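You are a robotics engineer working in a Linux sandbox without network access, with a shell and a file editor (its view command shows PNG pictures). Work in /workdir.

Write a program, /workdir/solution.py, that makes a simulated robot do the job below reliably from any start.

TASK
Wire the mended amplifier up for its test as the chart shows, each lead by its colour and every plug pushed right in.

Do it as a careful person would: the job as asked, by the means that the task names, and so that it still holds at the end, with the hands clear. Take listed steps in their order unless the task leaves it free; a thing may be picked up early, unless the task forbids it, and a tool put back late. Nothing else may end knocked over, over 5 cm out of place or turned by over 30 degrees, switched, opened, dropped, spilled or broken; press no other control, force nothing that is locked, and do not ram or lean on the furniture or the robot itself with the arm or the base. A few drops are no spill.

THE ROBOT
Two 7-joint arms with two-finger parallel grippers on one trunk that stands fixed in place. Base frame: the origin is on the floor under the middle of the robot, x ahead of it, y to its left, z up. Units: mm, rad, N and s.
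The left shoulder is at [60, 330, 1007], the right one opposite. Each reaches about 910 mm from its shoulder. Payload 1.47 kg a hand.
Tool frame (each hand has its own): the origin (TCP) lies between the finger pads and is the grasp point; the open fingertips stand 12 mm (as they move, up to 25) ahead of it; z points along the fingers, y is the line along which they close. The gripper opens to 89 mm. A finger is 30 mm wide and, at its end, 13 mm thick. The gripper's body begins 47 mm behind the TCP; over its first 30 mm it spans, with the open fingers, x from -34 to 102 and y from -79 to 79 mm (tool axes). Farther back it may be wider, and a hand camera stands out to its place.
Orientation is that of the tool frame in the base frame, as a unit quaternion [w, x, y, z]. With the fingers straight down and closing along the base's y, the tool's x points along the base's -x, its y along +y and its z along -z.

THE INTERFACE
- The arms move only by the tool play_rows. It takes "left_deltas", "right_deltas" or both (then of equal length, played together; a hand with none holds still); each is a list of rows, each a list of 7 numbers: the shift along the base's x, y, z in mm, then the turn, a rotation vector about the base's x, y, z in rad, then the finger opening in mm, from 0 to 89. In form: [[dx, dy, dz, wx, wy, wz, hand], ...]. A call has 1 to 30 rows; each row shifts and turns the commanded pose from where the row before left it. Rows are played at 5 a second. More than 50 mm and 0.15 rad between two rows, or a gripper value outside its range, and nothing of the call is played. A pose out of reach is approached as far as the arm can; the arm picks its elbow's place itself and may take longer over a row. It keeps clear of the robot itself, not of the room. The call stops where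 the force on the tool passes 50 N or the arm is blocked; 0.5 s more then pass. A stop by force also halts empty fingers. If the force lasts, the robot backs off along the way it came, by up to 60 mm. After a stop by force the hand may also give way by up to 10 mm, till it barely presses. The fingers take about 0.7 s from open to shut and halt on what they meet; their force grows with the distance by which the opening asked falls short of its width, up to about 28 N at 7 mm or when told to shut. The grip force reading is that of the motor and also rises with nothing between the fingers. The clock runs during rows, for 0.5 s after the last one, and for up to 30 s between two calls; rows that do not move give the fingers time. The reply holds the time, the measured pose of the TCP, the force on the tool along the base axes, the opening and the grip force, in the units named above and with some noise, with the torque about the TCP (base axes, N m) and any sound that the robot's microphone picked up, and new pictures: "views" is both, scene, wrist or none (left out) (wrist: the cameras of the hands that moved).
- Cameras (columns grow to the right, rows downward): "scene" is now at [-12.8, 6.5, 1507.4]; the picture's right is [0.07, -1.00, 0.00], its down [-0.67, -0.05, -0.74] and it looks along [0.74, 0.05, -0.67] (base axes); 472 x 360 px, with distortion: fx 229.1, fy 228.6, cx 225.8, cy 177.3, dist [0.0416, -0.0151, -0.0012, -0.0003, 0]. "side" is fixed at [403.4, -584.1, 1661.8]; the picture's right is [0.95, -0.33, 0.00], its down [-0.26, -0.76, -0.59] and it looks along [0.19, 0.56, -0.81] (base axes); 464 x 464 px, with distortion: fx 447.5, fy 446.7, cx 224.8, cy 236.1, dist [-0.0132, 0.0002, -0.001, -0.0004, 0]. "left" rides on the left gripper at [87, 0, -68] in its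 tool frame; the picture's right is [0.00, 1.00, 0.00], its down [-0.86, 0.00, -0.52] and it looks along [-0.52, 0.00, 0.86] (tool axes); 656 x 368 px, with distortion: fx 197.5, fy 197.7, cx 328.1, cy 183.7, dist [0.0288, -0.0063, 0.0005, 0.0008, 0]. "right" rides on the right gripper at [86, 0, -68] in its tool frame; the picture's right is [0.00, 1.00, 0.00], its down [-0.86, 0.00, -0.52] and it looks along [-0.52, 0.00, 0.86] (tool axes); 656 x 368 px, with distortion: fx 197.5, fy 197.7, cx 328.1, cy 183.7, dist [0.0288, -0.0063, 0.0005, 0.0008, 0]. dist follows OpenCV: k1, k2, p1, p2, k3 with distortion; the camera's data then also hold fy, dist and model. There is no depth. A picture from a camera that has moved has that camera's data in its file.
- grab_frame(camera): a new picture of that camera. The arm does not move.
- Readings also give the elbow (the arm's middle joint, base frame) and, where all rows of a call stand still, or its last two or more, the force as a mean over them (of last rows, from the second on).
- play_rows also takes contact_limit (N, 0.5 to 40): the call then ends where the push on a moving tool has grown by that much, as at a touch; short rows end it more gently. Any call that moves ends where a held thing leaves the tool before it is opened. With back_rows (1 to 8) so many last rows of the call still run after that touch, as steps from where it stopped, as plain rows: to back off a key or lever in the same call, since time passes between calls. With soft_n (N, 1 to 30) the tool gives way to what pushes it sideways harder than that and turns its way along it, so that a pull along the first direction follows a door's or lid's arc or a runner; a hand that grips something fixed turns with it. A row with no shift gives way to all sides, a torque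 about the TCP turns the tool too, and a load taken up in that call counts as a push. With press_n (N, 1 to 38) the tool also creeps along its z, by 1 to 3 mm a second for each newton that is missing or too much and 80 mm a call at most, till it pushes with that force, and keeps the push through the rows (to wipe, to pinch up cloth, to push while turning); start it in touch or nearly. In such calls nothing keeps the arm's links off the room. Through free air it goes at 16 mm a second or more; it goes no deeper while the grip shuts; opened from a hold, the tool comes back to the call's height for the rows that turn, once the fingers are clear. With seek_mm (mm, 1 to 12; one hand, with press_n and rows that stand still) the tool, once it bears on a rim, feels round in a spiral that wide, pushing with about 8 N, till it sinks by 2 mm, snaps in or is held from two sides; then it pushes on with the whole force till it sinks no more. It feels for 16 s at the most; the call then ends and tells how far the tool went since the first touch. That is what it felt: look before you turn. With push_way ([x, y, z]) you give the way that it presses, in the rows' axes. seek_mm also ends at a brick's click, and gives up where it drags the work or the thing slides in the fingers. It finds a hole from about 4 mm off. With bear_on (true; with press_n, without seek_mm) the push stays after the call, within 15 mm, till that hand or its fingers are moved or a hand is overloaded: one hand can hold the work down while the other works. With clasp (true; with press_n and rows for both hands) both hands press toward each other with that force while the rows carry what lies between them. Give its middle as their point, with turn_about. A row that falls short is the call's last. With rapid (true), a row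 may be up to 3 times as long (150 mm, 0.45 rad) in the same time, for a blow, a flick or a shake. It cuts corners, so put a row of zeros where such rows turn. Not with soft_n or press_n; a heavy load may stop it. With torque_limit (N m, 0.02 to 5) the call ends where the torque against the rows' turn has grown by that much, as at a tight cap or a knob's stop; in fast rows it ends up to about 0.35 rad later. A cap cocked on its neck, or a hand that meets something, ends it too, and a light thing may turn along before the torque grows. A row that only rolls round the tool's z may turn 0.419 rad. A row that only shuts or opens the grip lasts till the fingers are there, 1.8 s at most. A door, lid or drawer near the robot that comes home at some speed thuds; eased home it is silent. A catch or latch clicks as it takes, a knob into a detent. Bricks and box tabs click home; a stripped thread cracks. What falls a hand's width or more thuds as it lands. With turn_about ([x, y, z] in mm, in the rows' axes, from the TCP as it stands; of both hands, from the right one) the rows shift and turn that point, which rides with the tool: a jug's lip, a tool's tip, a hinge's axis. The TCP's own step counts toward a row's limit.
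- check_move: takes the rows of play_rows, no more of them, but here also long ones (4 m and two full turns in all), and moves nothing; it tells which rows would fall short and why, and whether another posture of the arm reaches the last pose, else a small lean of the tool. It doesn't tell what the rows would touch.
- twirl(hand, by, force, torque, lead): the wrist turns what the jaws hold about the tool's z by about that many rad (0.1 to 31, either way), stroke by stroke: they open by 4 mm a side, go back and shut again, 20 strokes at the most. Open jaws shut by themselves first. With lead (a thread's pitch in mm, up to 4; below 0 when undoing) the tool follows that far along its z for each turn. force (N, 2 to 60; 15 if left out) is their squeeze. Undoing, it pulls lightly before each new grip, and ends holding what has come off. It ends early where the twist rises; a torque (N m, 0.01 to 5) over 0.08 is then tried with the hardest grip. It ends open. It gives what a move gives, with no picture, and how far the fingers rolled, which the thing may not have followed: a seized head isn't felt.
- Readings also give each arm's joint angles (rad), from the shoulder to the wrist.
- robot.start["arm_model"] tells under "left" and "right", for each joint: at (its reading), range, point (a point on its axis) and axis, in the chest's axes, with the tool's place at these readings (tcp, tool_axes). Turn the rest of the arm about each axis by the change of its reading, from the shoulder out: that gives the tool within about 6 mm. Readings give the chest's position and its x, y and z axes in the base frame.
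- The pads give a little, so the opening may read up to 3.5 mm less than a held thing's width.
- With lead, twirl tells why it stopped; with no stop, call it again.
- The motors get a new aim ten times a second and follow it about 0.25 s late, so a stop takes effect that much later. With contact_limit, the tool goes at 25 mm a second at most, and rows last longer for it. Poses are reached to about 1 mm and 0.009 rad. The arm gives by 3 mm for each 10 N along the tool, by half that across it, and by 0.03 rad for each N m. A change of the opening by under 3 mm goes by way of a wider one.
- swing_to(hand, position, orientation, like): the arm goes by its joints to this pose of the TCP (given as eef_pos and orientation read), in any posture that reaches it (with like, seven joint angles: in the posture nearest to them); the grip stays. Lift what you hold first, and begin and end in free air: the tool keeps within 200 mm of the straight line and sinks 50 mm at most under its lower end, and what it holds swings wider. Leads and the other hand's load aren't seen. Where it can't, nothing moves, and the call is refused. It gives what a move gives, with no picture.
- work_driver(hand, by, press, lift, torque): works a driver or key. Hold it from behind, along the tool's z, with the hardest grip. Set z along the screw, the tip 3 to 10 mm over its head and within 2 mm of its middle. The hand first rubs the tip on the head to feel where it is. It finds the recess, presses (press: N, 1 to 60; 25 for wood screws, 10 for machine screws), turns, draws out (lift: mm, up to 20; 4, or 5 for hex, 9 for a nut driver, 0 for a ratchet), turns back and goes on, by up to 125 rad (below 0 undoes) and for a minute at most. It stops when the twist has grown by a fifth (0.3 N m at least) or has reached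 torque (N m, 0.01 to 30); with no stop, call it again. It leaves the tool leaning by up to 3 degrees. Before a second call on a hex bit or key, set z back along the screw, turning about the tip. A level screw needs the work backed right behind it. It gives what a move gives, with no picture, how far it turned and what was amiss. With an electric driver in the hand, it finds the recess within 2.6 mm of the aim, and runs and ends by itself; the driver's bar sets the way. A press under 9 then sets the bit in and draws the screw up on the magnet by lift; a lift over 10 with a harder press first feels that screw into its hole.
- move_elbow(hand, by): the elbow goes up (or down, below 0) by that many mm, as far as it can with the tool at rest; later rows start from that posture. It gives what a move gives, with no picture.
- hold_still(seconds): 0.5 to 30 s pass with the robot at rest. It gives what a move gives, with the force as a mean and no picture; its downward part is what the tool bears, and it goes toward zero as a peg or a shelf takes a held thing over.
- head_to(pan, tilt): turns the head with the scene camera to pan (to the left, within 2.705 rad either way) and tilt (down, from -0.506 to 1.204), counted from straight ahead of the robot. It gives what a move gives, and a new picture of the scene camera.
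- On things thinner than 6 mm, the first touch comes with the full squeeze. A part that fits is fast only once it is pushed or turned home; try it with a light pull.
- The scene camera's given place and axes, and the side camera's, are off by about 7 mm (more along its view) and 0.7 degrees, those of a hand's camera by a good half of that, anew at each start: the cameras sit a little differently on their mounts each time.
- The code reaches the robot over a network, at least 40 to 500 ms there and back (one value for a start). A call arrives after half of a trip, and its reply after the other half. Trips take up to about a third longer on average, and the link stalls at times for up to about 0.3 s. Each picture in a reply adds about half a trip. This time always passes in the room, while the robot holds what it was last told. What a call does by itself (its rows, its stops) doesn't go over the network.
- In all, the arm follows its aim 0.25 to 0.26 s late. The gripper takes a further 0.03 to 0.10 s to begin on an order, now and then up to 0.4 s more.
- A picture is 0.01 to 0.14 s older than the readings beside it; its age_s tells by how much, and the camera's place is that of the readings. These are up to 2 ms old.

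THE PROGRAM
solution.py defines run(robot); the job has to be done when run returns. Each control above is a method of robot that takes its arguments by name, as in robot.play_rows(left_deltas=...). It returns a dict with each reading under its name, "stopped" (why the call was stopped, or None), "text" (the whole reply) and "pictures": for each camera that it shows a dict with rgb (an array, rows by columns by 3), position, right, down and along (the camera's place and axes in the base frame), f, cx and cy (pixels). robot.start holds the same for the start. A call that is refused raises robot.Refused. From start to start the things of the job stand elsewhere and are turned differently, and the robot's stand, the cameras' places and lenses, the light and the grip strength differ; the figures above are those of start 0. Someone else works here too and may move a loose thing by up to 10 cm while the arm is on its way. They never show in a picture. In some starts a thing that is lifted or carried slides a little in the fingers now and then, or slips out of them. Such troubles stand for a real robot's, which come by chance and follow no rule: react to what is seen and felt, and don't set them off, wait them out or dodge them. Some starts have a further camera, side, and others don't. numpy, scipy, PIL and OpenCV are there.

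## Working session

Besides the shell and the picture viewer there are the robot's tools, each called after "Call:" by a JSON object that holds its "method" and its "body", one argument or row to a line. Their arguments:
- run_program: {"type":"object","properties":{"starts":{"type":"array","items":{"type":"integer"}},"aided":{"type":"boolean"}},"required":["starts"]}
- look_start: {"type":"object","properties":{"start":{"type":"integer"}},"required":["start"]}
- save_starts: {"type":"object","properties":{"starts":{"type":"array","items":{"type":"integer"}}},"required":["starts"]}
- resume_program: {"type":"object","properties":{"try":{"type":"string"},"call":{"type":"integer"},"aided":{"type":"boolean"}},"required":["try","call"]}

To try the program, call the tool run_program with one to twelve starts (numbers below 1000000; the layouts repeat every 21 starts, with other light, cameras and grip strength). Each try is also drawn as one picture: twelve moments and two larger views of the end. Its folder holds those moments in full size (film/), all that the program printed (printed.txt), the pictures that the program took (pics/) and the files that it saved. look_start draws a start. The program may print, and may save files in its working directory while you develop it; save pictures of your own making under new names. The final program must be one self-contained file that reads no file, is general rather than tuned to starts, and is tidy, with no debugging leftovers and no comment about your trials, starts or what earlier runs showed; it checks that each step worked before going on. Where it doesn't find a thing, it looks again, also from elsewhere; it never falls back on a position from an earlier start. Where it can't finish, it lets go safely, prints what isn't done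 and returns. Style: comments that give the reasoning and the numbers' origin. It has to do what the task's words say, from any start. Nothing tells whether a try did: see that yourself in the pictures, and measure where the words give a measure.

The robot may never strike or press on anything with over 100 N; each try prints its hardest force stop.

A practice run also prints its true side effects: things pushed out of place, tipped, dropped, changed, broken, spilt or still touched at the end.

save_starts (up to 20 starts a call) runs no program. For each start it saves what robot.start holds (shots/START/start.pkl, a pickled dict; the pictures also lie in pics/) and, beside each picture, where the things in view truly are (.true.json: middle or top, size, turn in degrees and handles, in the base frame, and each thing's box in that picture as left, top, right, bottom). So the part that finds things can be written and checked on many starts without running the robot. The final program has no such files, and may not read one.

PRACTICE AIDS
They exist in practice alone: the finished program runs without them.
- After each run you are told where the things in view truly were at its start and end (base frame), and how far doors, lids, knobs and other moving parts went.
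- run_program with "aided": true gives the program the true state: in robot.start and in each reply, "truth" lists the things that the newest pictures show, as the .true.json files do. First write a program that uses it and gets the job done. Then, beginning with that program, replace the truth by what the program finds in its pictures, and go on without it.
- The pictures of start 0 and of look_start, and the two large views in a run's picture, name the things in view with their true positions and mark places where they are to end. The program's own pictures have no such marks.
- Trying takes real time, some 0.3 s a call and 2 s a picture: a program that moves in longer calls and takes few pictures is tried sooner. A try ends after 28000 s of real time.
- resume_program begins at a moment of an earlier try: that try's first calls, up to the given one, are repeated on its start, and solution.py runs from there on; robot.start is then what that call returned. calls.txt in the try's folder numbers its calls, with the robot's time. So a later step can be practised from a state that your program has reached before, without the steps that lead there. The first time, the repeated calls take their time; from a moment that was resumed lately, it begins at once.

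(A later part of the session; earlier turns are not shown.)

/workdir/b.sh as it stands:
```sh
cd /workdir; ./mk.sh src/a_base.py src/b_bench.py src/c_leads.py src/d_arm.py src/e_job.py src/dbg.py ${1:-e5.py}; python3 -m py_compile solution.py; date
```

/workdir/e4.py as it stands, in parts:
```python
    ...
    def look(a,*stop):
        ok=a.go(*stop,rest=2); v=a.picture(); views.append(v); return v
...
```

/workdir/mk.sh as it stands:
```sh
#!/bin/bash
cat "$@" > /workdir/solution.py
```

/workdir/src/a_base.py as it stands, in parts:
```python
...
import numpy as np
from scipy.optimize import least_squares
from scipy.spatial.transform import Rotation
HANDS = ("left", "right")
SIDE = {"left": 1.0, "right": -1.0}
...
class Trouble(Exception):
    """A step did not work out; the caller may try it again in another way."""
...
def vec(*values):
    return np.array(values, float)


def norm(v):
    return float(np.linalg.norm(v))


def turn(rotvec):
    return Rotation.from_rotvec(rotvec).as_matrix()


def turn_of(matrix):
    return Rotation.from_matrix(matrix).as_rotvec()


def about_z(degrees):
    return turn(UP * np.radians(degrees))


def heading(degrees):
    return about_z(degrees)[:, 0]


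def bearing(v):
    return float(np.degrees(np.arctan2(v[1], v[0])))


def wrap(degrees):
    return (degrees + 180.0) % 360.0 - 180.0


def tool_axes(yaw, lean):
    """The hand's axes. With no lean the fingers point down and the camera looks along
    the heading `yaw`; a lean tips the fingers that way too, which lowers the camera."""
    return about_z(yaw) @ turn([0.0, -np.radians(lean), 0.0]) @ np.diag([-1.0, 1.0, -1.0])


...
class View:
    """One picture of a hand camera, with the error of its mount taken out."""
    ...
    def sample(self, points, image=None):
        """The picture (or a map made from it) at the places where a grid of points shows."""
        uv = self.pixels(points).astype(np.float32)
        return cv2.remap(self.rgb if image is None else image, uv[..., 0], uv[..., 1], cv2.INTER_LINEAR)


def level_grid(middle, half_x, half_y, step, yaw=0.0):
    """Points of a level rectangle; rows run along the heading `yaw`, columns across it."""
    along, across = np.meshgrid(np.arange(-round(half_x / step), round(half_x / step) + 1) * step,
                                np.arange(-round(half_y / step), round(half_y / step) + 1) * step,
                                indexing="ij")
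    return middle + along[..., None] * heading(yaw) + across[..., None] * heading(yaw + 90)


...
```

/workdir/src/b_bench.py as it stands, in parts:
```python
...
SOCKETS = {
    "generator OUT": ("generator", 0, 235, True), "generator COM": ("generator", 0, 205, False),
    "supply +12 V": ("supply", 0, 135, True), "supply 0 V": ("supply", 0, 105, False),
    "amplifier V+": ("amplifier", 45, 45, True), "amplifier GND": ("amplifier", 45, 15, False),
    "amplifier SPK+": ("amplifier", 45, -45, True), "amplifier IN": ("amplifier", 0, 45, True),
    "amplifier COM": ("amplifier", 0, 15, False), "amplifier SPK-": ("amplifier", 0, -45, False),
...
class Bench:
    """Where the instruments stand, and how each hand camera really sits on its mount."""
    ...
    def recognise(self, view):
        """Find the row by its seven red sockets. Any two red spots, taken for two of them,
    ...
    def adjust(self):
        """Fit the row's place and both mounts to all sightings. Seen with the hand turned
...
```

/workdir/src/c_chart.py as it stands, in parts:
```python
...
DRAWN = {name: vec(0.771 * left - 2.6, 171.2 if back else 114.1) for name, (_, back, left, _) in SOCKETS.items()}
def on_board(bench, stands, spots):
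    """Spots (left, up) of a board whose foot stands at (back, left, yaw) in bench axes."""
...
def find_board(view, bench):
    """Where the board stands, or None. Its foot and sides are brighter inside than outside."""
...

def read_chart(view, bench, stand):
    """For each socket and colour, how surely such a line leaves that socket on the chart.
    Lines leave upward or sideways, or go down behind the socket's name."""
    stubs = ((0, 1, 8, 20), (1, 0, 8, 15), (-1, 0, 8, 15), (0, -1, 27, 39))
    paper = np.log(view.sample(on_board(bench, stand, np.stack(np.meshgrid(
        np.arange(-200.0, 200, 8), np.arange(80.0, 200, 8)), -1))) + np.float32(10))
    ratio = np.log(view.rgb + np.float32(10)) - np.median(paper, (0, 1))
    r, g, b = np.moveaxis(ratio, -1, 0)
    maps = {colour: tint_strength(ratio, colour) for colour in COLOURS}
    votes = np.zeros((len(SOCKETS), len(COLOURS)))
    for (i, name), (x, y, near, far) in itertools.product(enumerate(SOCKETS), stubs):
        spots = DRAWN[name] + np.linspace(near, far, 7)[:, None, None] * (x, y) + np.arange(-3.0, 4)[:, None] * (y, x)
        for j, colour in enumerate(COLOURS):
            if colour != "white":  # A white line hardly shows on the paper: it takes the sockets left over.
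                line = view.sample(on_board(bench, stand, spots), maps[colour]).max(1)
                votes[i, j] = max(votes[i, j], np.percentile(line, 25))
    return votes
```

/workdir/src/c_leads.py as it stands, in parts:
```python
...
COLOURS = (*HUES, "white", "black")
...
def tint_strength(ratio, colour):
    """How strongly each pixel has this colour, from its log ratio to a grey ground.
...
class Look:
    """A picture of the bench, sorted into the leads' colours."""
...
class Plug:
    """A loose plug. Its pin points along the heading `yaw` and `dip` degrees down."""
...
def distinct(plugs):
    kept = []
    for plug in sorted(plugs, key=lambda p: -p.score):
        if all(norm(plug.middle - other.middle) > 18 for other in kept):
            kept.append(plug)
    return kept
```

View /workdir/v/a.png

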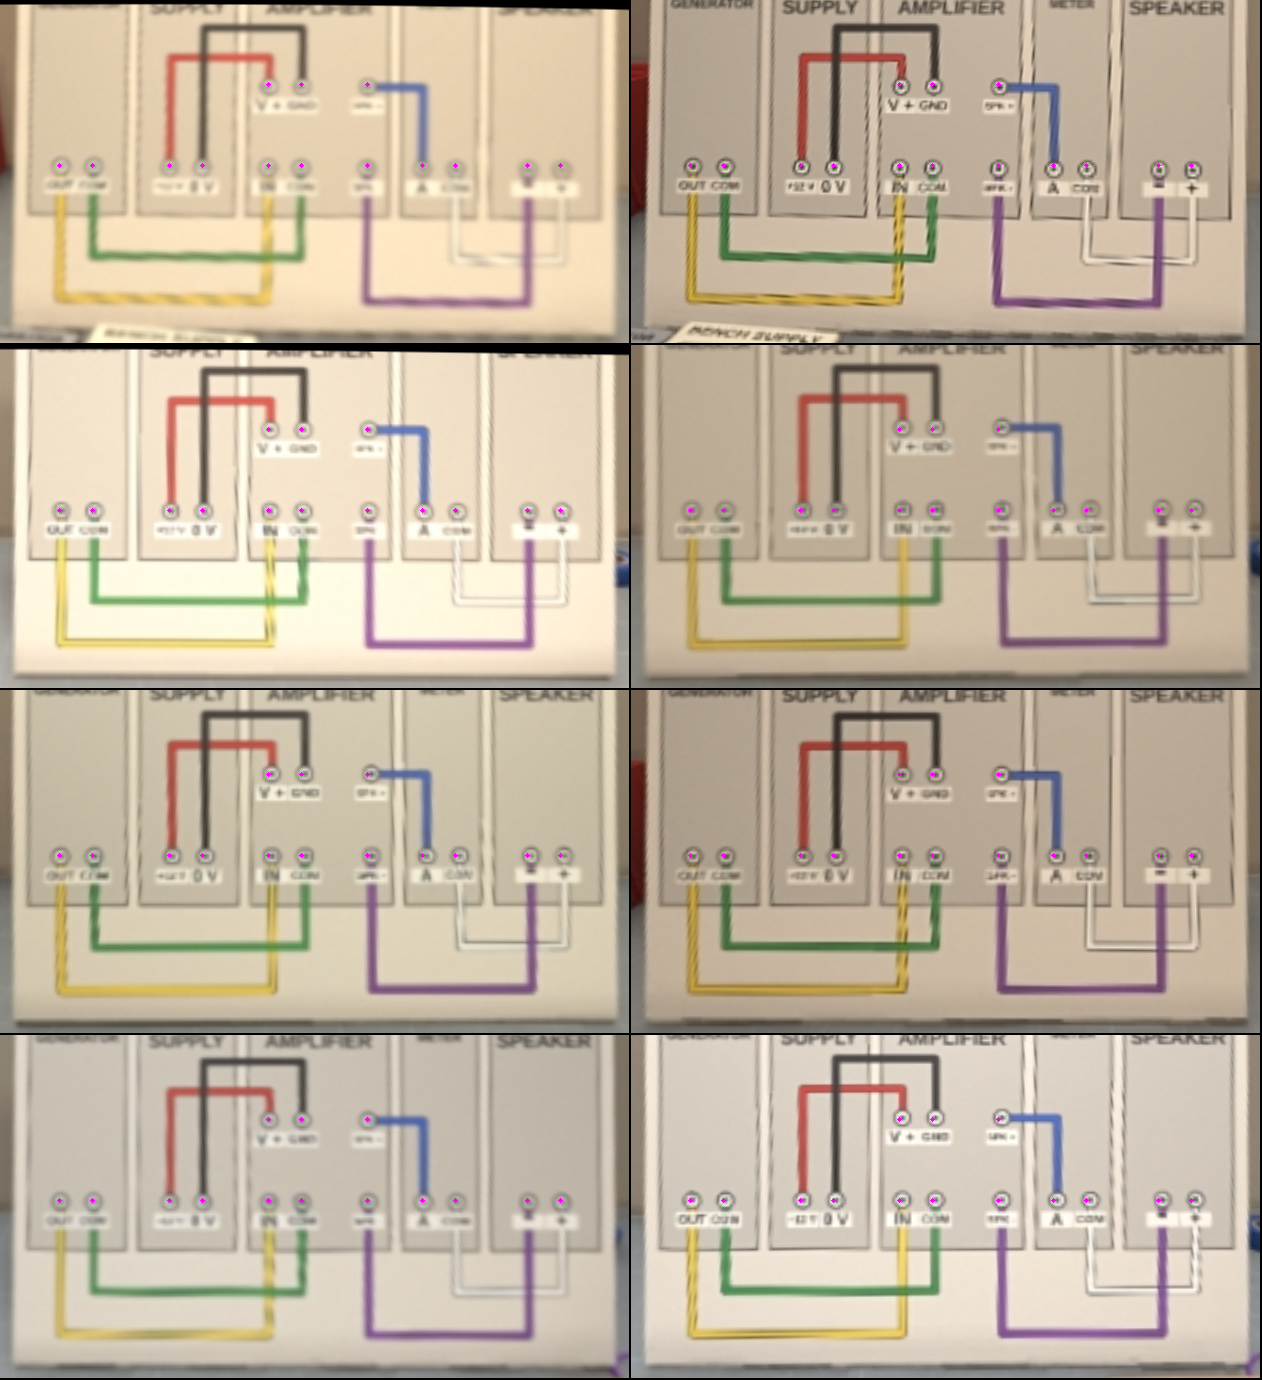

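```bash
cd /workdir && python3 - <<'EOF'
s=open('src/c_chart.py').read()
a=s.index('def read_chart')
s=s[:a]+'''def chart_votes(view, bench, stand):
    """For each socket and colour, how surely such a line leaves that socket on the chart.
    Lines leave upward or sideways, or go down behind the socket's name."""
    stubs = ((0, 1, 8, 20), (1, 0, 8, 15), (-1, 0, 8, 15), (0, -1, 27, 39))
    face = np.stack(np.meshgrid(np.arange(-200.0, 200, 8), np.arange(80.0, 200, 8)), -1)
    log = np.log(view.rgb + np.float32(10))
    ratio = log - np.median(view.sample(on_board(bench, stand, face), log), (0, 1))
    votes = np.zeros((len(SOCKETS), len(COLOURS)))
    for j, colour in enumerate(COLOURS):
        strength = tint_strength(ratio, colour)
        for (i, name), (x, y, near, far) in itertools.product(enumerate(SOCKETS), stubs):
            stub = DRAWN[name] + np.linspace(near, far, 7)[:, None, None] * (x, y)
            line = view.sample(on_board(bench, stand, stub + np.arange(-3.0, 4)[:, None] * (y, x)), strength)
            votes[i, j] = max(votes[i, j], np.percentile(line.max(1), 25))
    # A white line hardly shows on white paper, so white goes to the sockets with no other line.
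    votes[:, COLOURS.index("white")] = 0.15
    return votes


def chart_from(votes):
    """The two sockets of each colour, or None unless every socket clearly has its own."""
    rows, columns = linear_sum_assignment(np.repeat(votes, 2, axis=1), maximize=True)
    if (votes.argmax(1)[rows] != columns // 2).any():
        return None
    names = np.array(list(SOCKETS))
    return {colour: names[columns // 2 == j].tolist() for j, colour in enumerate(COLOURS)}
'''
open('src/c_chart.py','w').write(s)
s=open('src/a_base.py').read()
s=s.replace("from scipy.optimize import least_squares","from scipy.optimize import least_squares, linear_sum_assignment")
open('src/a_base.py','w').write(s)
EOF
cat > src/d_arm.py <<'EOF'


# ---------------------------------------------------------------- the arms

class Arm:
    """One arm. Its aim is kept as a place, a yaw and a lean (see tool_axes)."""

    def __init__(self, robot, hand):
        self.robot, self.hand, self.reply = robot, hand, robot.start
        self.shoulder = vec(60, 330 * SIDE[hand], 1007)
        self.grip, self.snapped = 89.0, False
        self.aim_here()

    def read(self, what):
        return self.reply[f"{self.hand}_{what}"]

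    @property
    def pose(self):
        w, x, y, z = self.read("orientation")
        return np.array(self.read("eef_pos"), float), Rotation.from_quat([x, y, z, w]).as_matrix()

    def aim_here(self):
        """Take the measured pose for the aim, as the robot does after a stop."""
        self.position, self.axes = self.pose
        self.yaw = self.wound(self.position, bearing(self.axes[:, 1]) - 90)
        self.lean = float(np.degrees(np.arctan2(self.axes[:, 2] @ heading(self.yaw), -self.axes[2, 2])))

    def easy_yaw(self, position):
        """The yaw at which the last joint is in the middle of its range: the camera then
        looks back at the shoulder. The hand can turn nearly half a turn from it either way."""
        return bearing(position - self.shoulder) + 180

    def wound(self, position, yaw):
        return self.easy_yaw(position) + wrap(yaw - self.easy_yaw(position))

    def spare(self, position, yaw, lean):
        """How far (mm) a pose lies within reach. Upper arm and forearm span 645 mm; the wrist
        is 247 mm behind the TCP and 76 mm to one side of the tool's axis. The last joint's
        turn counts too, with 5 mm to the degree."""
        fingers = tool_axes(yaw, lean)[:, 2]
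        span = position - 247 * fingers - self.shoulder
        along = span @ fingers
        stretch = np.hypot(along, np.sqrt(max(span @ span - along ** 2, 0)) - 76)
        return min(645 - stretch, 5 * (160 - abs(wrap(yaw - self.easy_yaw(position)))))

    def rows_to(self, stops, step):
        """Rows through stops of (place, yaw, lean); None keeps the value."""
        rows, position, axes, yaw, lean = [], self.position, self.axes, self.yaw, self.lean
        for place, new_yaw, new_lean in stops:
            place = position if place is None else np.asarray(place, float)
            new_yaw = yaw if new_yaw is None else self.wound(place, new_yaw)
            new_lean = lean if new_lean is None else new_lean
            askew = turn_of(tool_axes(yaw, lean).T @ axes)
            angle = np.radians(np.hypot(new_yaw - yaw, new_lean - lean)) + norm(askew)
            count = int(max(1, np.ceil(norm(place - position) / step), np.ceil(angle / 0.14)))
            for t in np.arange(1, count + 1) / count:
                new_axes = tool_axes(yaw + t * (new_yaw - yaw), lean + t * (new_lean - lean)) @ turn((1 - t) * askew)
                rows.append([*(place - position) / count, *turn_of(new_axes @ axes.T), self.grip])
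                axes = new_axes
            position, yaw, lean = place, new_yaw, new_lean
        return rows, (position, axes, yaw, lean)

    def play(self, rows, **options):
        rows = [[float(value) for value in row] for row in rows]
        self.reply = self.robot.play_rows(**{self.hand + "_deltas": rows}, **options)
        self.snapped |= "heard: snap" in self.reply["text"]
        return not self.reply["stopped"]

    def still(self, count):
        return [[0, 0, 0, 0, 0, 0, self.grip]] * count

    def go(self, *stops, step=40.0, rest=0, **options):
        """Move through the stops and rest for some rows; False if the arm was stopped or fell short."""
        rows, aim = self.rows_to(stops, step)
        rows += self.still(rest)
        for first in range(0, len(rows), 30):
            if not self.play(rows[first:first + 30], **options):
                self.aim_here()
                return False
        position, axes = self.pose
        if "out of reach" in self.reply["text"] and (
                norm(position - aim[0]) > 4 or norm(turn_of(axes @ aim[1].T)) > 0.03):
            self.aim_here()
            return False
        self.position, self.axes, self.yaw, self.lean = aim
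        return True

    def shift(self, by, **options):
        return self.go((self.position + by, None, None), **options)

    def swing(self, place):
        """Go there by the joints, fingers down. This also undoes the twists that an arm
        gathers along rows: it ends with the elbow up and the wrist straight."""
        x, y, z, w = Rotation.from_matrix(tool_axes(self.easy_yaw(place), 0)).as_quat()
        try:
            self.reply = self.robot.swing_to(hand=self.hand, position=place.tolist(), orientation=[w, x, y, z],
                                             like=[0.6, 0.1, -0.5, 1.9, 0.1, 1.1, 0.0])
        except self.robot.Refused:
            return False
        self.aim_here()
        return not self.reply["stopped"]

    def set_grip(self, opening):
        self.grip = opening
        self.play(self.still(2))
        return self.read("grip_width")

    def picture(self):
        picture = self.robot.grab_frame(camera=self.hand)["pictures"][self.hand]
        return View(picture, self.hand, self.pose, self.read("grip_width"))
EOF
grep -h -o ">> .*" runs/008_start*/calls.log | cut -c1-260 | sed 's/[0-9.]\+/N/g' | sort | uniq -c | sort -rn | head -20; grep -h -B1 -A3 "check" runs/00[2-5]*/printed.txt | head -20 | cut -c1-300
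```

```text
     39 >> ["stopped in row N (left hand): the force on the tool changed by as much as was asked; the commanded pose now lies on the row's line, as far along as the tool got"]
     24 >> ["stopped in row N (right hand): the force on the tool changed by as much as was asked; the commanded pose now lies on the row's line, as far along as the tool got"]
      8 >> ['heard: snap', "stopped in row N (left hand): the force on the tool changed by as much as was asked; the commanded pose now lies on the row's line, as far along as the tool got"]
      5 >> ['heard: snap', "stopped in row N (right hand): the force on the tool changed by as much as was asked; the commanded pose now lies on the row's line, as far along as the tool got"]
      3 >> ['left hand out of reach, approached as far as the arm can: row N (row N: the arm is stretched; short by N mm and N rad)']
      2 >> ['the right tool went since the first touch: [-N, -N, -N]', 'stopped in row N (right hand): it sank and bears again, or is held from two sides; the commanded pose is now the measured one']
      1 >> ['the right tool went since the first touch: [-N, N, -N]', 'stopped in row N (right hand): it sank and bears again, or is held from two sides; the commanded pose is now the measured one']
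      1 >> ['the right tool went since the first touch: [-N, N, -N]', 'heard: snap', 'stopped in row N (right hand): it sank and bears again, or is held from two sides; the commanded pose is now the measured one']
      1 >> ['the left tool went since the first touch: [N, N, -N]', 'stopped in row N (left hand): it sank and bears again, or is held from two sides; the commanded pose is now the measured one']
      1 >> ['the left tool went since the first touch: [N, N, -N]', 'heard: snap', 'stopped in row N (left hand): it sank and bears again, or is held from two sides; the commanded pose is now the measured one']
      1 >> ['the left tool went since the first touch: [-N, N, -N]', 'heard: snap', 'stopped in row N (left hand): it sank and bears again, or is held from two sides; the commanded pose is now the measured one']
      1 >> ['the left tool went since the first touch: [-N, -N, -N]', 'heard: snap', 'stopped in row N (left hand): it sank and bears again, or is held from two sides; the commanded pose is now the measured one']
      1 >> ['right hand out of reach, approached as far as the arm can: row N (row N: the arm is stretched; short by N mm and N rad)']
      1 >> ['heard: thud, thud']
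      1 >> ['heard: thud']
      1 >> ['heard: pop', 'stops so far: N, the hardest at N N', 'stopped (right hand): the force on the tool passed its limit at N N (the readings are from after the stop); the commanded pose is now the measured one']
```

```bash
cd /workdir && sed -i 's/self.snapped |= "heard: snap" in self.reply\["text"\]/self.snapped |= "snap" in self.reply["text"]/' src/d_arm.py && cat > src/e_job.py <<'EOF'


# ---------------------------------------------------------------- looking round

CAMERA = vec(87, 0, -68)  # In the hand's frame.
TRAVEL = 180.0  # Above the bench: clear of the cases (56 mm), their plugs and most loops of cable.


class Lookout:
    """Moves the two arms about, one at a time, and keeps what their cameras saw."""

    def __init__(self, robot):
        self.bench, self.arms = Bench(), {hand: Arm(robot, hand) for hand in HANDS}
        self.busy, self.last_seen = set(HANDS), {}
        self.grid = self.litter = self.chart = None

    def park(self, arm):
        """Raise the empty hand and take it to its own side, clear of the bench and the other arm."""
        place = vec(350, 460 * SIDE[arm.hand], 1060)
        if arm.position[2] < 1000:
            arm.go((vec(*arm.position[:2], 1000), None, None))
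        if not arm.swing(place):
            print("      swing refused")
            arm.go((place, arm.easy_yaw(place), 0))
            arm.swing(place)
        self.busy.discard(arm.hand)

    def use(self, hand):
        for other in self.busy - {hand}:
            self.park(self.arms[other])
        self.busy.add(hand)
        return self.arms[hand]

    def travel(self, arm, place, yaw, lean):
        """Take the empty hand to a pose: up, across and down."""
        z = max(self.bench.top + TRAVEL, place[2])
        stops = [(vec(*arm.position[:2], z), None, None)] * bool(arm.position[2] < self.bench.top + TRAVEL - 5)
        stops += [(vec(*place[:2], z), yaw, lean)] + [(place, None, None)] * bool(z > place[2])
        if not arm.go(*stops, rest=2):
            raise Trouble("the arm did not get to its place")

    def note(self, look):
        """Keep a map of where each colour lies on the bench."""
        sight = look.view.sample(self.grid, look.open) > 0.99
        sight &= np.linalg.norm(self.grid - look.view.position, axis=-1) < 400
        for colour in COLOURS:
            self.litter[colour][sight] = look.view.sample(self.grid, look.strength(colour))[sight, 0] > 0.35
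        return look

    def look_at(self, place, hand=None):
        """Look down on a place from 275 mm, which shows some 300 mm to either side."""
        arm = self.use(hand or ("left" if place[1] > 0 else "right"))
        yaw, arm.grip = self.bench.yaw + 180, 89.0
        self.travel(arm, vec(*place[:2], self.bench.top + 275) - tool_axes(yaw, -20) @ CAMERA, yaw, -20)
        return self.note(Look(arm.picture(), self.bench))

    def find_bench(self, arm):
        """Look for the instruments, first from straight ahead, then from other places."""
        side = SIDE[arm.hand]
        for x, y, z in ((580, 100, 940), (560, 0, 1020), (500, 200, 1060), (640, 100, 1060), (480, -50, 1100)):
            arm.go((vec(x, y * side, z), 0, 0), rest=2)
            view = arm.picture()
            if (self.bench.origin is not None or self.bench.recognise(view)) and self.bench.sight(view, 14) >= 4:
                return view
            if not self.bench.sightings:
                self.bench.origin = None
        raise Trouble("the instruments were not found")

    def survey(self):
        """Measure the sockets and both cameras, read the chart and see where the leads lie."""
        bench, overhead, frontal = self.bench, [], []
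        for hand in HANDS:
            arm, side = self.use(hand), SIDE[hand]
            overhead.append(self.find_bench(arm))
            bench.adjust()
            for local, lean, views in (((-20, 390 * side, 190), -20, overhead), ((-70, 110 * side, 140), -25, overhead),
                                       ((-110, 60 * side, 140), -75, frontal)):
                arm.go((bench.place(local), bench.yaw + 180, lean), rest=2)
                views.append(arm.picture())
                bench.sight(views[-1], 14)
                error = bench.adjust()
        print("bench", bench.origin, round(bench.yaw, 2), "error", round(error, 2))
        self.read_chart(frontal)
        self.grid = level_grid(bench.place((10, 10, 2)), 176, 584, 2.0, bench.yaw)
        self.litter = {colour: np.zeros(self.grid.shape[:2], bool) for colour in COLOURS}
        looks = [self.note(Look(view, bench)) for view in overhead]
        for colour in COLOURS:
            plugs = distinct(plug for look in looks for plug in look.plugs(colour, 0.8))
            print("  ", colour, plugs[:3])
            self.last_seen[colour] = plugs[0].middle if plugs else bench.place((-90, 0, 0))

    def read_chart(self, views):
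        """Read the chart from the pictures at hand; if in doubt, from closer with either hand."""
        closer = [("right", -40), ("left", 40), ("right", 40), ("left", -40)]
        while True:
            stands = [(view, find_board(view, self.bench)) for view in views]
            votes = [chart_votes(view, self.bench, stand) for view, stand in stands if stand is not None]
            self.chart = chart_from(np.mean(votes, 0)) if votes else None
            print("chart", [stand for _, stand in stands], self.chart == KNOWN)
            if self.chart:
                return
            if not closer:
                raise Trouble("the chart could not be read")
            hand, left = closer.pop(0)
            arm = self.use(hand)
            self.travel(arm, self.bench.place((20, left, TRAVEL)), self.bench.yaw + 180, -80)
            views = [arm.picture()]

    def clutter(self, middle, yaw, half_x, half_y, but):
        """The area (mm^2) that other leads cover within a rectangle on the bench."""
        local = (self.grid - middle) @ about_z(yaw)
        inside = (np.abs(local[..., 0]) < half_x) & (np.abs(local[..., 1]) < half_y)
        return 4.0 * sum(self.litter[colour][inside].sum() for colour in COLOURS if colour != but)
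EOF
cat > src/dbg.py <<'EOF'

import pickle, time, os, builtins
np.set_printoptions(precision=1,suppress=True,linewidth=200)
KNOWN={'red': ['supply +12 V', 'amplifier V+'], 'yellow': ['generator OUT', 'amplifier IN'], 'green': ['generator COM', 'amplifier COM'], 'blue': ['amplifier SPK+', 'meter A'], 'purple': ['amplifier SPK-', 'speaker -'], 'white': ['meter COM', 'speaker +'], 'black': ['supply 0 V', 'amplifier GND']}
Plug.__repr__=lambda p:f"({p.middle[0]:.0f},{p.middle[1]:.0f},{p.middle[2]:.1f} y{wrap(p.yaw):.0f} d{p.dip:.0f} s{p.score:.2f})"
SPY=[]
class Spy:
    def __init__(s,robot,verbose=True,log='calls.log'):
        s.f=open(log,'w'); SPY.append(s)
        s.r=robot; s.start=robot.start; s.Refused=robot.Refused; s.log=[('start',{},robot.start)]; s.n=0; s.verbose=verbose; s.t0=time.time()
    def __getattr__(s,name):
        f=getattr(s.r,name)
        def g(**k):
            t=time.time(); o=f(**k); s.n+=1
            s.log.append((name,k,o))
            if s.verbose:
                extra=[l[:150].replace('the force on the tool changed by as much as was asked; the commanded pose now lies on the row','contact') for l in o['text'].split('\n') if not l.startswith(('left_','right_','time_s','chest','head pan','left joints','right joints','taken'))]
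                opts={a:b for a,b in k.items() if not a.endswith('_deltas')}
                hs=[h for h in HANDS if h+'_deltas' in k or k.get('hand')==h]
                line=f"#{s.n} {name[:5]} {' '.join(f'{a[:4]}={b}' for a,b in opts.items()) if name!='swing_to' else ''}"
                if 'time_s' in o and name not in ('check_move','grab_frame'):
                    line+=f" t={o['time_s']}"
                    for h in hs: line+=f" {h[0]} n={len(k.get(h+'_deltas',[]))} p={np.array(o[h+'_eef_pos'])} F={np.array(o[h+'_force'])} w={o[h+'_grip_width']} q={np.array(o[h+'_joint angles'])}"
                print(' '.join(line.split()), *( ['>>',extra] if extra else []),file=s.f,flush=True)
                heard=[l for l in extra if 'heard' in l and l!='heard: snap']
                if heard: print('      ',heard)
            return o
        return g
    def save(s):
        pickle.dump(s.log,open('log.pkl','wb')); print('real time',round(time.time()-s.t0))

_out=open('notes.txt','w')
def print(*a,**k):
    if 'file' in k: return builtins.print(*a,**k)
    builtins.print(f'#{SPY[0].n if SPY else 0}',*a,file=_out,flush=True)
EOF
cat > e6.py <<'EOF'
def run(robot):
    robot=Spy(robot); job=Lookout(robot)
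    try:
        job.survey()
        b=dict(job.bench.__dict__); b['sightings']=[]; pickle.dump(b,open('bench.pkl','wb'))
    finally:
        robot.save()
EOF
cat > b.sh <<'EOF'
cd /workdir; ./mk.sh src/a_base.py src/b_bench.py src/c_leads.py src/c_chart.py src/d_arm.py src/e_job.py src/f_wire.py src/dbg.py ${1:-e7.py}; python3 -m py_compile solution.py; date
EOF
touch src/f_wire.py; bash b.sh e6.py
```

```text
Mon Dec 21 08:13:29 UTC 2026
```

Call:
{"method": "run_program", "body": {
  "starts": [3,5,7,8,10,11,12,13,14,16,17,18]
}}

```text
start 3: the program ran to its end; ended at 49 s after 19 calls; force stops 0; side effects: none; picture: runs/009_start3/film.png
truly, at the start (base frame, mm): red test lead middle [600.0, -21.0, 745.0]; red plug middle [598.0, 91.0, 748.0], turned -143.0 degrees; red plug middle [556.0, 60.0, 748.0], turned -143.0 degrees; black test lead middle [747.0, -320.0, 745.0]; black plug middle [638.0, -334.0, 748.0], turned -72.0 degrees; black plug middle [655.0, -382.0, 748.0], turned -66.0 degrees; yellow test lead middle [508.0, -171.0, 743.0]; yellow plug middle [587.0, -94.0, 748.0], turned 148.0 degrees; yellow plug middle [543.0, -66.0, 748.0], turned 148.0 degrees; green test lead middle [759.0, 396.0, 745.0]; green plug middle [648.0, 403.0, 748.0], turned -80.0 degrees; green plug middle [657.0, 352.0, 748.0], turned -80.0 degrees; blue test lead middle [523.0, 289.0, 744.0]; blue plug middle [525.0, 179.0, 748.0], turned 14.0 degrees; blue plug middle [575.0, 192.0, 748.0], turned 14.0 degrees; white test lead middle [702.0, 491.0, 745.0]
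truly, at the end (base frame, mm): red test lead middle [600.0, -21.0, 745.0]; red plug middle [598.0, 91.0, 748.0], turned -143.0 degrees; red plug middle [556.0, 60.0, 748.0], turned -143.0 degrees; black test lead middle [747.0, -320.0, 745.0]; black plug middle [638.0, -334.0, 748.0], turned -72.0 degrees; black plug middle [655.0, -382.0, 748.0], turned -66.0 degrees; yellow test lead middle [508.0, -171.0, 743.0]; yellow plug middle [587.0, -94.0, 748.0], turned 148.0 degrees; yellow plug middle [543.0, -66.0, 748.0], turned 148.0 degrees; green test lead middle [759.0, 396.0, 745.0]; green plug middle [648.0, 403.0, 748.0], turned -80.0 degrees; green plug middle [657.0, 352.0, 748.0], turned -80.0 degrees; blue test lead middle [523.0, 289.0, 744.0]; blue plug middle [525.0, 179.0, 748.0], turned 14.0 degrees; blue plug middle [575.0, 192.0, 748.0], turned 14.0 degrees; white test lead middle [702.0, 491.0, 745.0]

start 5: the program ran to its end; ended at 59 s after 19 calls; force stops 0; side effects: none; picture: runs/009_start5/film.png
truly, at the start (base frame, mm): red test lead middle [589.0, -69.0, 745.0]; red plug middle [592.0, 41.0, 748.0], turned -168.0 degrees; red plug middle [541.0, 30.0, 748.0], turned -168.0 degrees; black test lead middle [648.0, -411.0, 745.0]; black plug middle [551.0, -358.0, 748.0], turned -105.0 degrees; black plug middle [537.0, -408.0, 748.0], turned -105.0 degrees; yellow test lead middle [516.0, -258.0, 744.0]; yellow plug middle [598.0, -183.0, 748.0], turned 146.0 degrees; yellow plug middle [555.0, -154.0, 748.0], turned 146.0 degrees; green test lead middle [852.0, 326.0, 745.0]; green plug middle [751.0, 372.0, 748.0], turned -101.0 degrees; green plug middle [741.0, 321.0, 748.0], turned -101.0 degrees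; blue test lead middle [565.0, 303.0, 745.0]; blue plug middle [540.0, 195.0, 748.0], turned 15.0 degrees; blue plug middle [591.0, 209.0, 748.0], turned 15.0 degrees; white test lead middle [652.0, 396.0, 745.0]
truly, at the end (base frame, mm): red test lead middle [589.0, -69.0, 745.0]; red plug middle [592.0, 41.0, 748.0], turned -168.0 degrees; red plug middle [541.0, 30.0, 748.0], turned -168.0 degrees; black test lead middle [648.0, -411.0, 745.0]; black plug middle [551.0, -358.0, 748.0], turned -105.0 degrees; yellow test lead middle [516.0, -258.0, 744.0]; yellow plug middle [598.0, -183.0, 748.0], turned 146.0 degrees; yellow plug middle [555.0, -154.0, 748.0], turned 146.0 degrees; green test lead middle [852.0, 326.0, 745.0]; green plug middle [751.0, 372.0, 748.0], turned -101.0 degrees; green plug middle [741.0, 321.0, 748.0], turned -101.0 degrees; blue test lead middle [565.0, 303.0, 745.0]; blue plug middle [540.0, 195.0, 748.0], turned 15.0 degrees; blue plug middle [591.0, 209.0, 748.0], turned 15.0 degrees; white test lead middle [652.0, 396.0, 745.0]; white plug middle [542.0, 410.0, 748.0], turned -84.0 degrees

start 7: the program ran to its end; ended at 49 s after 19 calls; force stops 0; side effects: none; picture: runs/009_start7/film.png
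truly, at the start (base frame, mm): red test lead middle [545.0, -105.0, 745.0]; red plug middle [586.0, -3.0, 748.0], turned 172.0 degrees; red plug middle [535.0, 5.0, 748.0], turned 172.0 degrees; black test lead middle [668.0, -360.0, 745.0]; black plug middle [567.0, -314.0, 748.0], turned -102.0 degrees; black plug middle [557.0, -365.0, 748.0], turned -101.0 degrees; yellow test lead middle [574.0, -234.0, 745.0]; yellow plug middle [583.0, -124.0, 748.0], turned -171.0 degrees; yellow plug middle [532.0, -132.0, 748.0], turned -171.0 degrees; green test lead middle [747.0, 318.0, 745.0]; green plug middle [647.0, 364.0, 748.0], turned -101.0 degrees; green plug middle [636.0, 313.0, 748.0], turned -101.0 degrees; blue test lead middle [526.0, 230.0, 744.0]; blue plug middle [564.0, 127.0, 748.0], turned 34.0 degrees; blue plug middle [607.0, 155.0, 748.0], turned 34.0 degrees; white test lead middle [661.0, 371.0, 745.0]
truly, at the end (base frame, mm): red test lead middle [545.0, -105.0, 745.0]; red plug middle [586.0, -3.0, 748.0], turned 172.0 degrees; red plug middle [535.0, 5.0, 748.0], turned 172.0 degrees; black test lead middle [668.0, -360.0, 745.0]; black plug middle [567.0, -314.0, 748.0], turned -102.0 degrees; black plug middle [557.0, -365.0, 748.0], turned -101.0 degrees; yellow test lead middle [574.0, -234.0, 745.0]; yellow plug middle [583.0, -124.0, 748.0], turned -171.0 degrees; yellow plug middle [532.0, -132.0, 748.0], turned -171.0 degrees; green test lead middle [747.0, 318.0, 745.0]; green plug middle [647.0, 364.0, 748.0], turned -101.0 degrees; green plug middle [636.0, 313.0, 748.0], turned -101.0 degrees; blue test lead middle [526.0, 230.0, 744.0]; blue plug middle [564.0, 127.0, 748.0], turned 34.0 degrees; blue plug middle [607.0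, 155.0, 748.0], turned 34.0 degrees; white test lead middle [661.0, 371.0, 745.0]

start 8: the program ran to its end; ended at 59 s after 21 calls; force stops 0; side effects: none; picture: runs/009_start8/film.png
truly, at the start (base frame, mm): red test lead middle [587.0, -76.0, 751.0]; red plug middle [617.0, -26.0, 748.0], turned 176.0 degrees; red plug middle [565.0, -23.0, 748.0], turned 176.0 degrees; black test lead middle [714.0, -438.0, 745.0]; black plug middle [609.0, -402.0, 748.0], turned -95.0 degrees; black plug middle [604.0, -454.0, 748.0], turned -95.0 degrees; yellow test lead middle [577.0, -209.0, 745.0]; yellow plug middle [610.0, -103.0, 748.0], turned 176.0 degrees; yellow plug middle [558.0, -100.0, 748.0], turned 176.0 degrees; green test lead middle [819.0, 404.0, 745.0]; green plug middle [712.0, 375.0, 748.0], turned -61.0 degrees; green plug middle [737.0, 330.0, 748.0], turned -61.0 degrees; blue test lead middle [587.0, 330.0, 745.0]; blue plug middle [542.0, 230.0, 748.0], turned -11.0 degrees; blue plug middle [593.0, 220.0, 748.0], turned -11.0 degrees; white test lead middle [753.0, 534.0, 745.0]
truly, at the end (base frame, mm): red test lead middle [587.0, -76.0, 751.0]; red plug middle [617.0, -26.0, 748.0], turned 176.0 degrees; red plug middle [565.0, -23.0, 748.0], turned 176.0 degrees; black test lead middle [714.0, -438.0, 745.0]; black plug middle [609.0, -402.0, 748.0], turned -95.0 degrees; black plug middle [604.0, -454.0, 748.0], turned -95.0 degrees; yellow test lead middle [577.0, -209.0, 745.0]; yellow plug middle [610.0, -103.0, 748.0], turned 176.0 degrees; yellow plug middle [558.0, -100.0, 748.0], turned 176.0 degrees; green test lead middle [819.0, 404.0, 745.0]; green plug middle [712.0, 375.0, 748.0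], turned -61.0 degrees; green plug middle [737.0, 330.0, 748.0], turned -61.0 degrees; blue test lead middle [587.0, 330.0, 745.0]; blue plug middle [542.0, 230.0, 748.0], turned -11.0 degrees; blue plug middle [593.0, 220.0, 748.0], turned -11.0 degrees; white test lead middle [753.0, 534.0, 745.0]

start 10: the program ran to its end; ended at 49 s after 19 calls; force stops 0; side effects: none; picture: runs/009_start10/film.png
truly, at the start (base frame, mm): red test lead middle [572.0, -76.0, 745.0]; red plug middle [598.0, 28.0, 748.0], turned 176.0 degrees; red plug middle [546.0, 32.0, 748.0], turned 176.0 degrees; black test lead middle [725.0, -365.0, 745.0]; black plug middle [616.0, -381.0, 748.0], turned -68.0 degrees; black plug middle [636.0, -429.0, 748.0], turned -68.0 degrees; yellow test lead middle [542.0, -246.0, 745.0]; yellow plug middle [589.0, -146.0, 748.0], turned 168.0 degrees; yellow plug middle [538.0, -136.0, 748.0], turned 168.0 degrees; green test lead middle [773.0, 340.0, 746.0]; green plug middle [669.0, 375.0, 748.0], turned -95.0 degrees; green plug middle [663.0, 323.0, 748.0], turned -95.0 degrees; blue test lead middle [532.0, 325.0, 745.0]; blue plug middle [547.0, 216.0, 748.0], turned 22.0 degrees; blue plug middle [595.0, 235.0, 748.0], turned 22.0 degrees; white test lead middle [752.0, 396.0, 745.0]
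truly, at the end (base frame, mm): red test lead middle [572.0, -76.0, 745.0]; red plug middle [598.0, 28.0, 748.0], turned 176.0 degrees; red plug middle [546.0, 32.0, 748.0], turned 176.0 degrees; black test lead middle [725.0, -365.0, 745.0]; black plug middle [616.0, -381.0, 748.0], turned -68.0 degrees; black plug middle [636.0, -429.0, 748.0], turned -68.0 degrees; yellow test lead middle [542.0, -246.0, 745.0]; yellow plug middle [589.0, -146.0, 748.0], turned 168.0 degrees; yellow plug middle [538.0, -136.0, 748.0], turned 168.0 degrees; green test lead middle [773.0, 340.0, 746.0]; green plug middle [669.0, 375.0, 748.0], turned -95.0 degrees; green plug middle [663.0, 323.0, 748.0], turned -95.0 degrees; blue test lead middle [532.0, 325.0, 745.0]; blue plug middle [547.0, 216.0, 748.0], turned 22.0 degrees; blue plug middle [595.0, 235.0, 748.0], turned 22.0 degrees; white test lead middle [752.0, 396.0, 745.0]

start 11: the program ran to its end; ended at 48 s after 19 calls; force stops 0; side effects: none; picture: runs/009_start11/film.png
truly, at the start (base frame, mm): red test lead middle [555.0, -76.0, 745.0]; red plug middle [581.0, 29.0, 748.0], turned 175.0 degrees; red plug middle [530.0, 33.0, 748.0], turned 175.0 degrees; black test lead middle [783.0, -442.0, 745.0]; black plug middle [678.0, -407.0, 748.0], turned -95.0 degrees; black plug middle [674.0, -459.0, 748.0], turned -95.0 degrees; yellow test lead middle [516.0, -249.0, 744.0]; yellow plug middle [582.0, -161.0, 748.0], turned 157.0 degrees; yellow plug middle [534.0, -140.0, 748.0], turned 157.0 degrees; green test lead middle [763.0, 313.0, 745.0]; green plug middle [672.0, 375.0, 748.0], turned -111.0 degrees; green plug middle [654.0, 327.0, 748.0], turned -111.0 degrees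; blue test lead middle [610.0, 223.0, 745.0]; blue plug middle [561.0, 126.0, 748.0], turned -16.0 degrees; blue plug middle [611.0, 111.0, 748.0], turned -16.0 degrees; white test lead middle [669.0, 483.0, 745.0]
truly, at the end (base frame, mm): red test lead middle [555.0, -76.0, 745.0]; red plug middle [581.0, 29.0, 748.0], turned 175.0 degrees; red plug middle [530.0, 33.0, 748.0], turned 175.0 degrees; black test lead middle [783.0, -442.0, 745.0]; black plug middle [678.0, -407.0, 748.0], turned -95.0 degrees; black plug middle [674.0, -459.0, 748.0], turned -95.0 degrees; yellow test lead middle [516.0, -249.0, 744.0]; yellow plug middle [582.0, -161.0, 748.0], turned 157.0 degrees; yellow plug middle [534.0, -140.0, 748.0], turned 157.0 degrees; green test lead middle [763.0, 313.0, 745.0]; green plug middle [672.0, 375.0, 748.0], turned -111.0 degrees; green plug middle [654.0, 327.0, 748.0], turned -111.0 degrees; blue test lead middle [610.0, 223.0, 745.0]; blue plug middle [561.0, 126.0, 748.0], turned -16.0 degrees; blue plug middle [611.0, 111.0, 748.0], turned -16.0 degrees; white test lead middle [669.0, 483.0, 745.0]

start 12: the program ran to its end; ended at 47 s after 19 calls; force stops 0; side effects: none; picture: runs/009_start12/film.png
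truly, at the start (base frame, mm): red test lead middle [599.0, -52.0, 745.0]; red plug middle [609.0, 58.0, 748.0], turned -172.0 degrees; red plug middle [558.0, 51.0, 748.0], turned -172.0 degrees; black test lead middle [667.0, -273.0, 745.0]; black plug middle [559.0, -297.0, 748.0], turned -65.0 degrees; black plug middle [581.0, -344.0, 748.0], turned -65.0 degrees; yellow test lead middle [556.0, -209.0, 745.0]; yellow plug middle [573.0, -101.0, 748.0], turned -174.0 degrees; yellow plug middle [523.0, -104.0, 748.0], turned -176.0 degrees; green test lead middle [793.0, 385.0, 745.0]; green plug middle [686.0, 412.0, 748.0], turned -91.0 degrees; green plug middle [685.0, 360.0, 748.0], turned -91.0 degrees; blue test lead middle [553.0, 331.0, 745.0]; blue plug middle [564.0, 222.0, 748.0], turned 20.0 degrees; blue plug middle [613.0, 239.0, 748.0], turned 20.0 degrees; white test lead middle [707.0, 596.0, 745.0]
truly, at the end (base frame, mm): red test lead middle [599.0, -52.0, 745.0]; red plug middle [609.0, 58.0, 748.0], turned -172.0 degrees; red plug middle [558.0, 51.0, 748.0], turned -172.0 degrees; black test lead middle [667.0, -273.0, 745.0]; black plug middle [559.0, -297.0, 748.0], turned -65.0 degrees; black plug middle [581.0, -344.0, 748.0], turned -65.0 degrees; yellow test lead middle [556.0, -209.0, 745.0]; yellow plug middle [573.0, -101.0, 748.0], turned -174.0 degrees; yellow plug middle [523.0, -104.0, 748.0], turned -176.0 degrees; green test lead middle [793.0, 385.0, 745.0]; green plug middle [686.0, 412.0, 748.0], turned -91.0 degrees; green plug middle [685.0, 360.0, 748.0], turned -91.0 degrees; blue test lead middle [553.0, 331.0, 745.0]; blue plug middle [564.0, 222.0, 748.0], turned 20.0 degrees; blue plug middle [613.0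, 239.0, 748.0], turned 20.0 degrees; white test lead middle [707.0, 596.0, 745.0]

start 13: the program ran to its end; ended at 51 s after 19 calls; force stops 0; side effects: none; picture: runs/009_start13/film.png
truly, at the start (base frame, mm): red test lead middle [594.0, -38.0, 745.0]; red plug middle [580.0, 71.0, 748.0], turned -159.0 degrees; red plug middle [532.0, 53.0, 748.0], turned -159.0 degrees; black test lead middle [779.0, -448.0, 745.0]; black plug middle [677.0, -406.0, 748.0], turned -99.0 degrees; black plug middle [669.0, -457.0, 748.0], turned -99.0 degrees; yellow test lead middle [540.0, -237.0, 745.0]; yellow plug middle [618.0, -160.0, 748.0], turned 148.0 degrees; yellow plug middle [574.0, -132.0, 748.0], turned 148.0 degrees; green test lead middle [858.0, 323.0, 745.0]; green plug middle [760.0, 375.0, 748.0], turned -105.0 degrees; green plug middle [747.0, 325.0, 748.0], turned -105.0 degrees; blue test lead middle [562.0, 281.0, 745.0]; blue plug middle [537.0, 173.0, 748.0], turned 1.0 degrees; blue plug middle [589.0, 174.0, 748.0], turned 1.0 degrees; white test lead middle [773.0, 422.0, 745.0]
truly, at the end (base frame, mm): red test lead middle [594.0, -38.0, 745.0]; red plug middle [580.0, 71.0, 748.0], turned -159.0 degrees; red plug middle [532.0, 53.0, 748.0], turned -159.0 degrees; black test lead middle [779.0, -448.0, 745.0]; black plug middle [677.0, -406.0, 748.0], turned -99.0 degrees; black plug middle [669.0, -457.0, 748.0], turned -99.0 degrees; yellow test lead middle [540.0, -237.0, 745.0]; yellow plug middle [618.0, -160.0, 748.0], turned 148.0 degrees; yellow plug middle [574.0, -132.0, 748.0], turned 148.0 degrees; green test lead middle [858.0, 323.0, 745.0]; green plug middle [760.0, 375.0, 748.0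], turned -105.0 degrees; green plug middle [747.0, 325.0, 748.0], turned -105.0 degrees; blue test lead middle [562.0, 281.0, 745.0]; blue plug middle [537.0, 173.0, 748.0], turned 1.0 degrees; blue plug middle [589.0, 174.0, 748.0], turned 1.0 degrees; white test lead middle [773.0, 422.0, 745.0]

start 14: the program ran to its end; ended at 47 s after 19 calls; force stops 0; side effects: none; picture: runs/009_start14/film.png
truly, at the start (base frame, mm): red test lead middle [606.0, -38.0, 745.0]; red plug middle [585.0, 73.0, 748.0], turned -150.0 degrees; red plug middle [540.0, 47.0, 748.0], turned -150.0 degrees; black test lead middle [676.0, -364.0, 745.0]; black plug middle [565.0, -337.0, 748.0], turned -74.0 degrees; black plug middle [580.0, -387.0, 748.0], turned -74.0 degrees; yellow test lead middle [542.0, -258.0, 745.0]; yellow plug middle [593.0, -161.0, 748.0], turned 166.0 degrees; yellow plug middle [543.0, -148.0, 748.0], turned 166.0 degrees; green test lead middle [803.0, 367.0, 745.0]; green plug middle [693.0, 382.0, 748.0], turned -84.0 degrees; green plug middle [698.0, 331.0, 748.0], turned -84.0 degrees; blue test lead middle [546.0, 290.0, 745.0]; blue plug middle [550.0, 179.0, 748.0], turned 16.0 degrees; blue plug middle [600.0, 193.0, 748.0], turned 16.0 degrees; white test lead middle [734.0, 488.0, 745.0]
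truly, at the end (base frame, mm): red test lead middle [606.0, -38.0, 745.0]; red plug middle [585.0, 73.0, 748.0], turned -150.0 degrees; red plug middle [540.0, 47.0, 748.0], turned -150.0 degrees; black test lead middle [676.0, -364.0, 745.0]; black plug middle [565.0, -337.0, 748.0], turned -74.0 degrees; black plug middle [580.0, -387.0, 748.0], turned -74.0 degrees; yellow test lead middle [542.0, -258.0, 745.0]; yellow plug middle [593.0, -161.0, 748.0], turned 166.0 degrees; yellow plug middle [543.0, -148.0, 748.0], turned 166.0 degrees; green test lead middle [803.0, 367.0, 745.0]; green plug middle [693.0, 382.0, 748.0], turned -84.0 degrees; green plug middle [698.0, 331.0, 748.0], turned -84.0 degrees; blue test lead middle [546.0, 290.0, 745.0]; blue plug middle [550.0, 179.0, 748.0], turned 16.0 degrees; blue plug middle [600.0, 193.0, 748.0], turned 16.0 degrees; white test lead middle [734.0, 488.0, 745.0]

start 16: the program ran to its end; ended at 48 s after 19 calls; force stops 0; side effects: none; picture: runs/009_start16/film.png
truly, at the start (base frame, mm): red test lead middle [577.0, -25.0, 745.0]; red plug middle [603.0, 82.0, 748.0], turned 180.0 degrees; red plug middle [551.0, 82.0, 748.0], turned 180.0 degrees; black test lead middle [693.0, -357.0, 745.0]; black plug middle [581.0, -350.0, 748.0], turned -58.0 degrees; black plug middle [608.0, -394.0, 748.0], turned -58.0 degrees; yellow test lead middle [600.0, -235.0, 745.0]; yellow plug middle [606.0, -125.0, 748.0], turned -169.0 degrees; yellow plug middle [554.0, -134.0, 748.0], turned -169.0 degrees; green test lead middle [818.0, 350.0, 745.0]; green plug middle [712.0, 383.0, 748.0], turned -94.0 degrees; green plug middle [709.0, 331.0, 748.0], turned -94.0 degrees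; blue test lead middle [537.0, 325.0, 745.0]; blue plug middle [561.0, 217.0, 748.0], turned 26.0 degrees; blue plug middle [608.0, 240.0, 748.0], turned 26.0 degrees; white test lead middle [677.0, 476.0, 745.0]
truly, at the end (base frame, mm): red test lead middle [577.0, -25.0, 745.0]; red plug middle [603.0, 82.0, 748.0], turned 180.0 degrees; red plug middle [551.0, 82.0, 748.0], turned 180.0 degrees; black test lead middle [693.0, -357.0, 745.0]; black plug middle [581.0, -350.0, 748.0], turned -58.0 degrees; black plug middle [608.0, -394.0, 748.0], turned -58.0 degrees; yellow test lead middle [600.0, -235.0, 745.0]; yellow plug middle [606.0, -125.0, 748.0], turned -169.0 degrees; yellow plug middle [554.0, -134.0, 748.0], turned -169.0 degrees; green test lead middle [818.0, 350.0, 745.0]; green plug middle [712.0, 383.0, 748.0], turned -94.0 degrees; green plug middle [709.0, 331.0, 748.0], turned -94.0 degrees; blue test lead middle [537.0, 325.0, 745.0]; blue plug middle [561.0, 217.0, 748.0], turned 26.0 degrees; blue plug middle [608.0, 240.0, 748.0], turned 26.0 degrees; white test lead middle [677.0, 476.0, 745.0]

start 17: the program ran to its end; ended at 47 s after 19 calls; force stops 0; side effects: none; picture: runs/009_start17/film.png
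truly, at the start (base frame, mm): red test lead middle [575.0, -118.0, 745.0]; red plug middle [593.0, -20.0, 748.0], turned -178.0 degrees; red plug middle [541.0, -22.0, 748.0], turned -178.0 degrees; black test lead middle [707.0, -446.0, 745.0]; black plug middle [609.0, -394.0, 748.0], turned -105.0 degrees; black plug middle [596.0, -444.0, 748.0], turned -105.0 degrees; yellow test lead middle [509.0, -258.0, 743.0]; yellow plug middle [585.0, -178.0, 748.0], turned 150.0 degrees; yellow plug middle [539.0, -152.0, 748.0], turned 151.0 degrees; green test lead middle [768.0, 334.0, 745.0]; green plug middle [661.0, 359.0, 748.0], turned -90.0 degrees; green plug middle [661.0, 307.0, 748.0], turned -90.0 degrees; blue test lead middle [612.0, 245.0, 745.0]; blue plug middle [567.0, 145.0, 748.0], turned -13.0 degrees; blue plug middle [618.0, 133.0, 748.0], turned -13.0 degrees; white test lead middle [790.0, 507.0, 745.0]
truly, at the end (base frame, mm): red test lead middle [575.0, -118.0, 745.0]; red plug middle [593.0, -20.0, 748.0], turned -178.0 degrees; red plug middle [541.0, -22.0, 748.0], turned -178.0 degrees; black test lead middle [707.0, -446.0, 745.0]; black plug middle [609.0, -394.0, 748.0], turned -105.0 degrees; black plug middle [596.0, -444.0, 748.0], turned -105.0 degrees; yellow test lead middle [509.0, -258.0, 743.0]; yellow plug middle [585.0, -178.0, 748.0], turned 150.0 degrees; yellow plug middle [539.0, -152.0, 748.0], turned 151.0 degrees; green test lead middle [768.0, 334.0, 745.0]; green plug middle [661.0, 359.0, 748.0], turned -90.0 degrees; green plug middle [661.0, 307.0, 748.0], turned -90.0 degrees; blue test lead middle [612.0, 245.0, 745.0]; blue plug middle [567.0, 145.0, 748.0], turned -13.0 degrees; blue plug middle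 [618.0, 133.0, 748.0], turned -13.0 degrees; white test lead middle [790.0, 507.0, 745.0]

start 18: the program ran to its end; ended at 47 s after 19 calls; force stops 0; side effects: none; picture: runs/009_start18/film.png
truly, at the start (base frame, mm): red test lead middle [546.0, -47.0, 745.0]; red plug middle [594.0, 52.0, 748.0], turned 167.0 degrees; red plug middle [544.0, 63.0, 748.0], turned 167.0 degrees; black test lead middle [652.0, -355.0, 745.0]; black plug middle [544.0, -319.0, 748.0], turned -81.0 degrees; black plug middle [552.0, -370.0, 748.0], turned -81.0 degrees; yellow test lead middle [556.0, -299.0, 745.0]; yellow plug middle [611.0, -203.0, 748.0], turned 164.0 degrees; yellow plug middle [561.0, -188.0, 748.0], turned 164.0 degrees; green test lead middle [774.0, 375.0, 745.0]; green plug middle [664.0, 375.0, 748.0], turned -77.0 degrees; green plug middle [676.0, 324.0, 748.0], turned -77.0 degrees; blue test lead middle [623.0, 286.0, 745.0]; blue plug middle [565.0, 193.0, 748.0], turned -20.0 degrees; blue plug middle [614.0, 175.0, 748.0], turned -20.0 degrees; white test lead middle [702.0, 483.0, 745.0]
truly, at the end (base frame, mm): red test lead middle [546.0, -47.0, 745.0]; red plug middle [594.0, 52.0, 748.0], turned 167.0 degrees; red plug middle [544.0, 63.0, 748.0], turned 167.0 degrees; black test lead middle [652.0, -355.0, 745.0]; black plug middle [544.0, -319.0, 748.0], turned -81.0 degrees; black plug middle [552.0, -370.0, 748.0], turned -81.0 degrees; yellow test lead middle [556.0, -299.0, 745.0]; yellow plug middle [611.0, -203.0, 748.0], turned 164.0 degrees; yellow plug middle [561.0, -188.0, 748.0], turned 164.0 degrees; green test lead middle [774.0, 375.0, 745.0]; green plug middle [664.0, 375.0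, 748.0], turned -77.0 degrees; green plug middle [676.0, 324.0, 748.0], turned -77.0 degrees; blue test lead middle [623.0, 286.0, 745.0]; blue plug middle [565.0, 193.0, 748.0], turned -20.0 degrees; blue plug middle [614.0, 175.0, 748.0], turned -20.0 degrees; white test lead middle [702.0, 483.0, 745.0]
```

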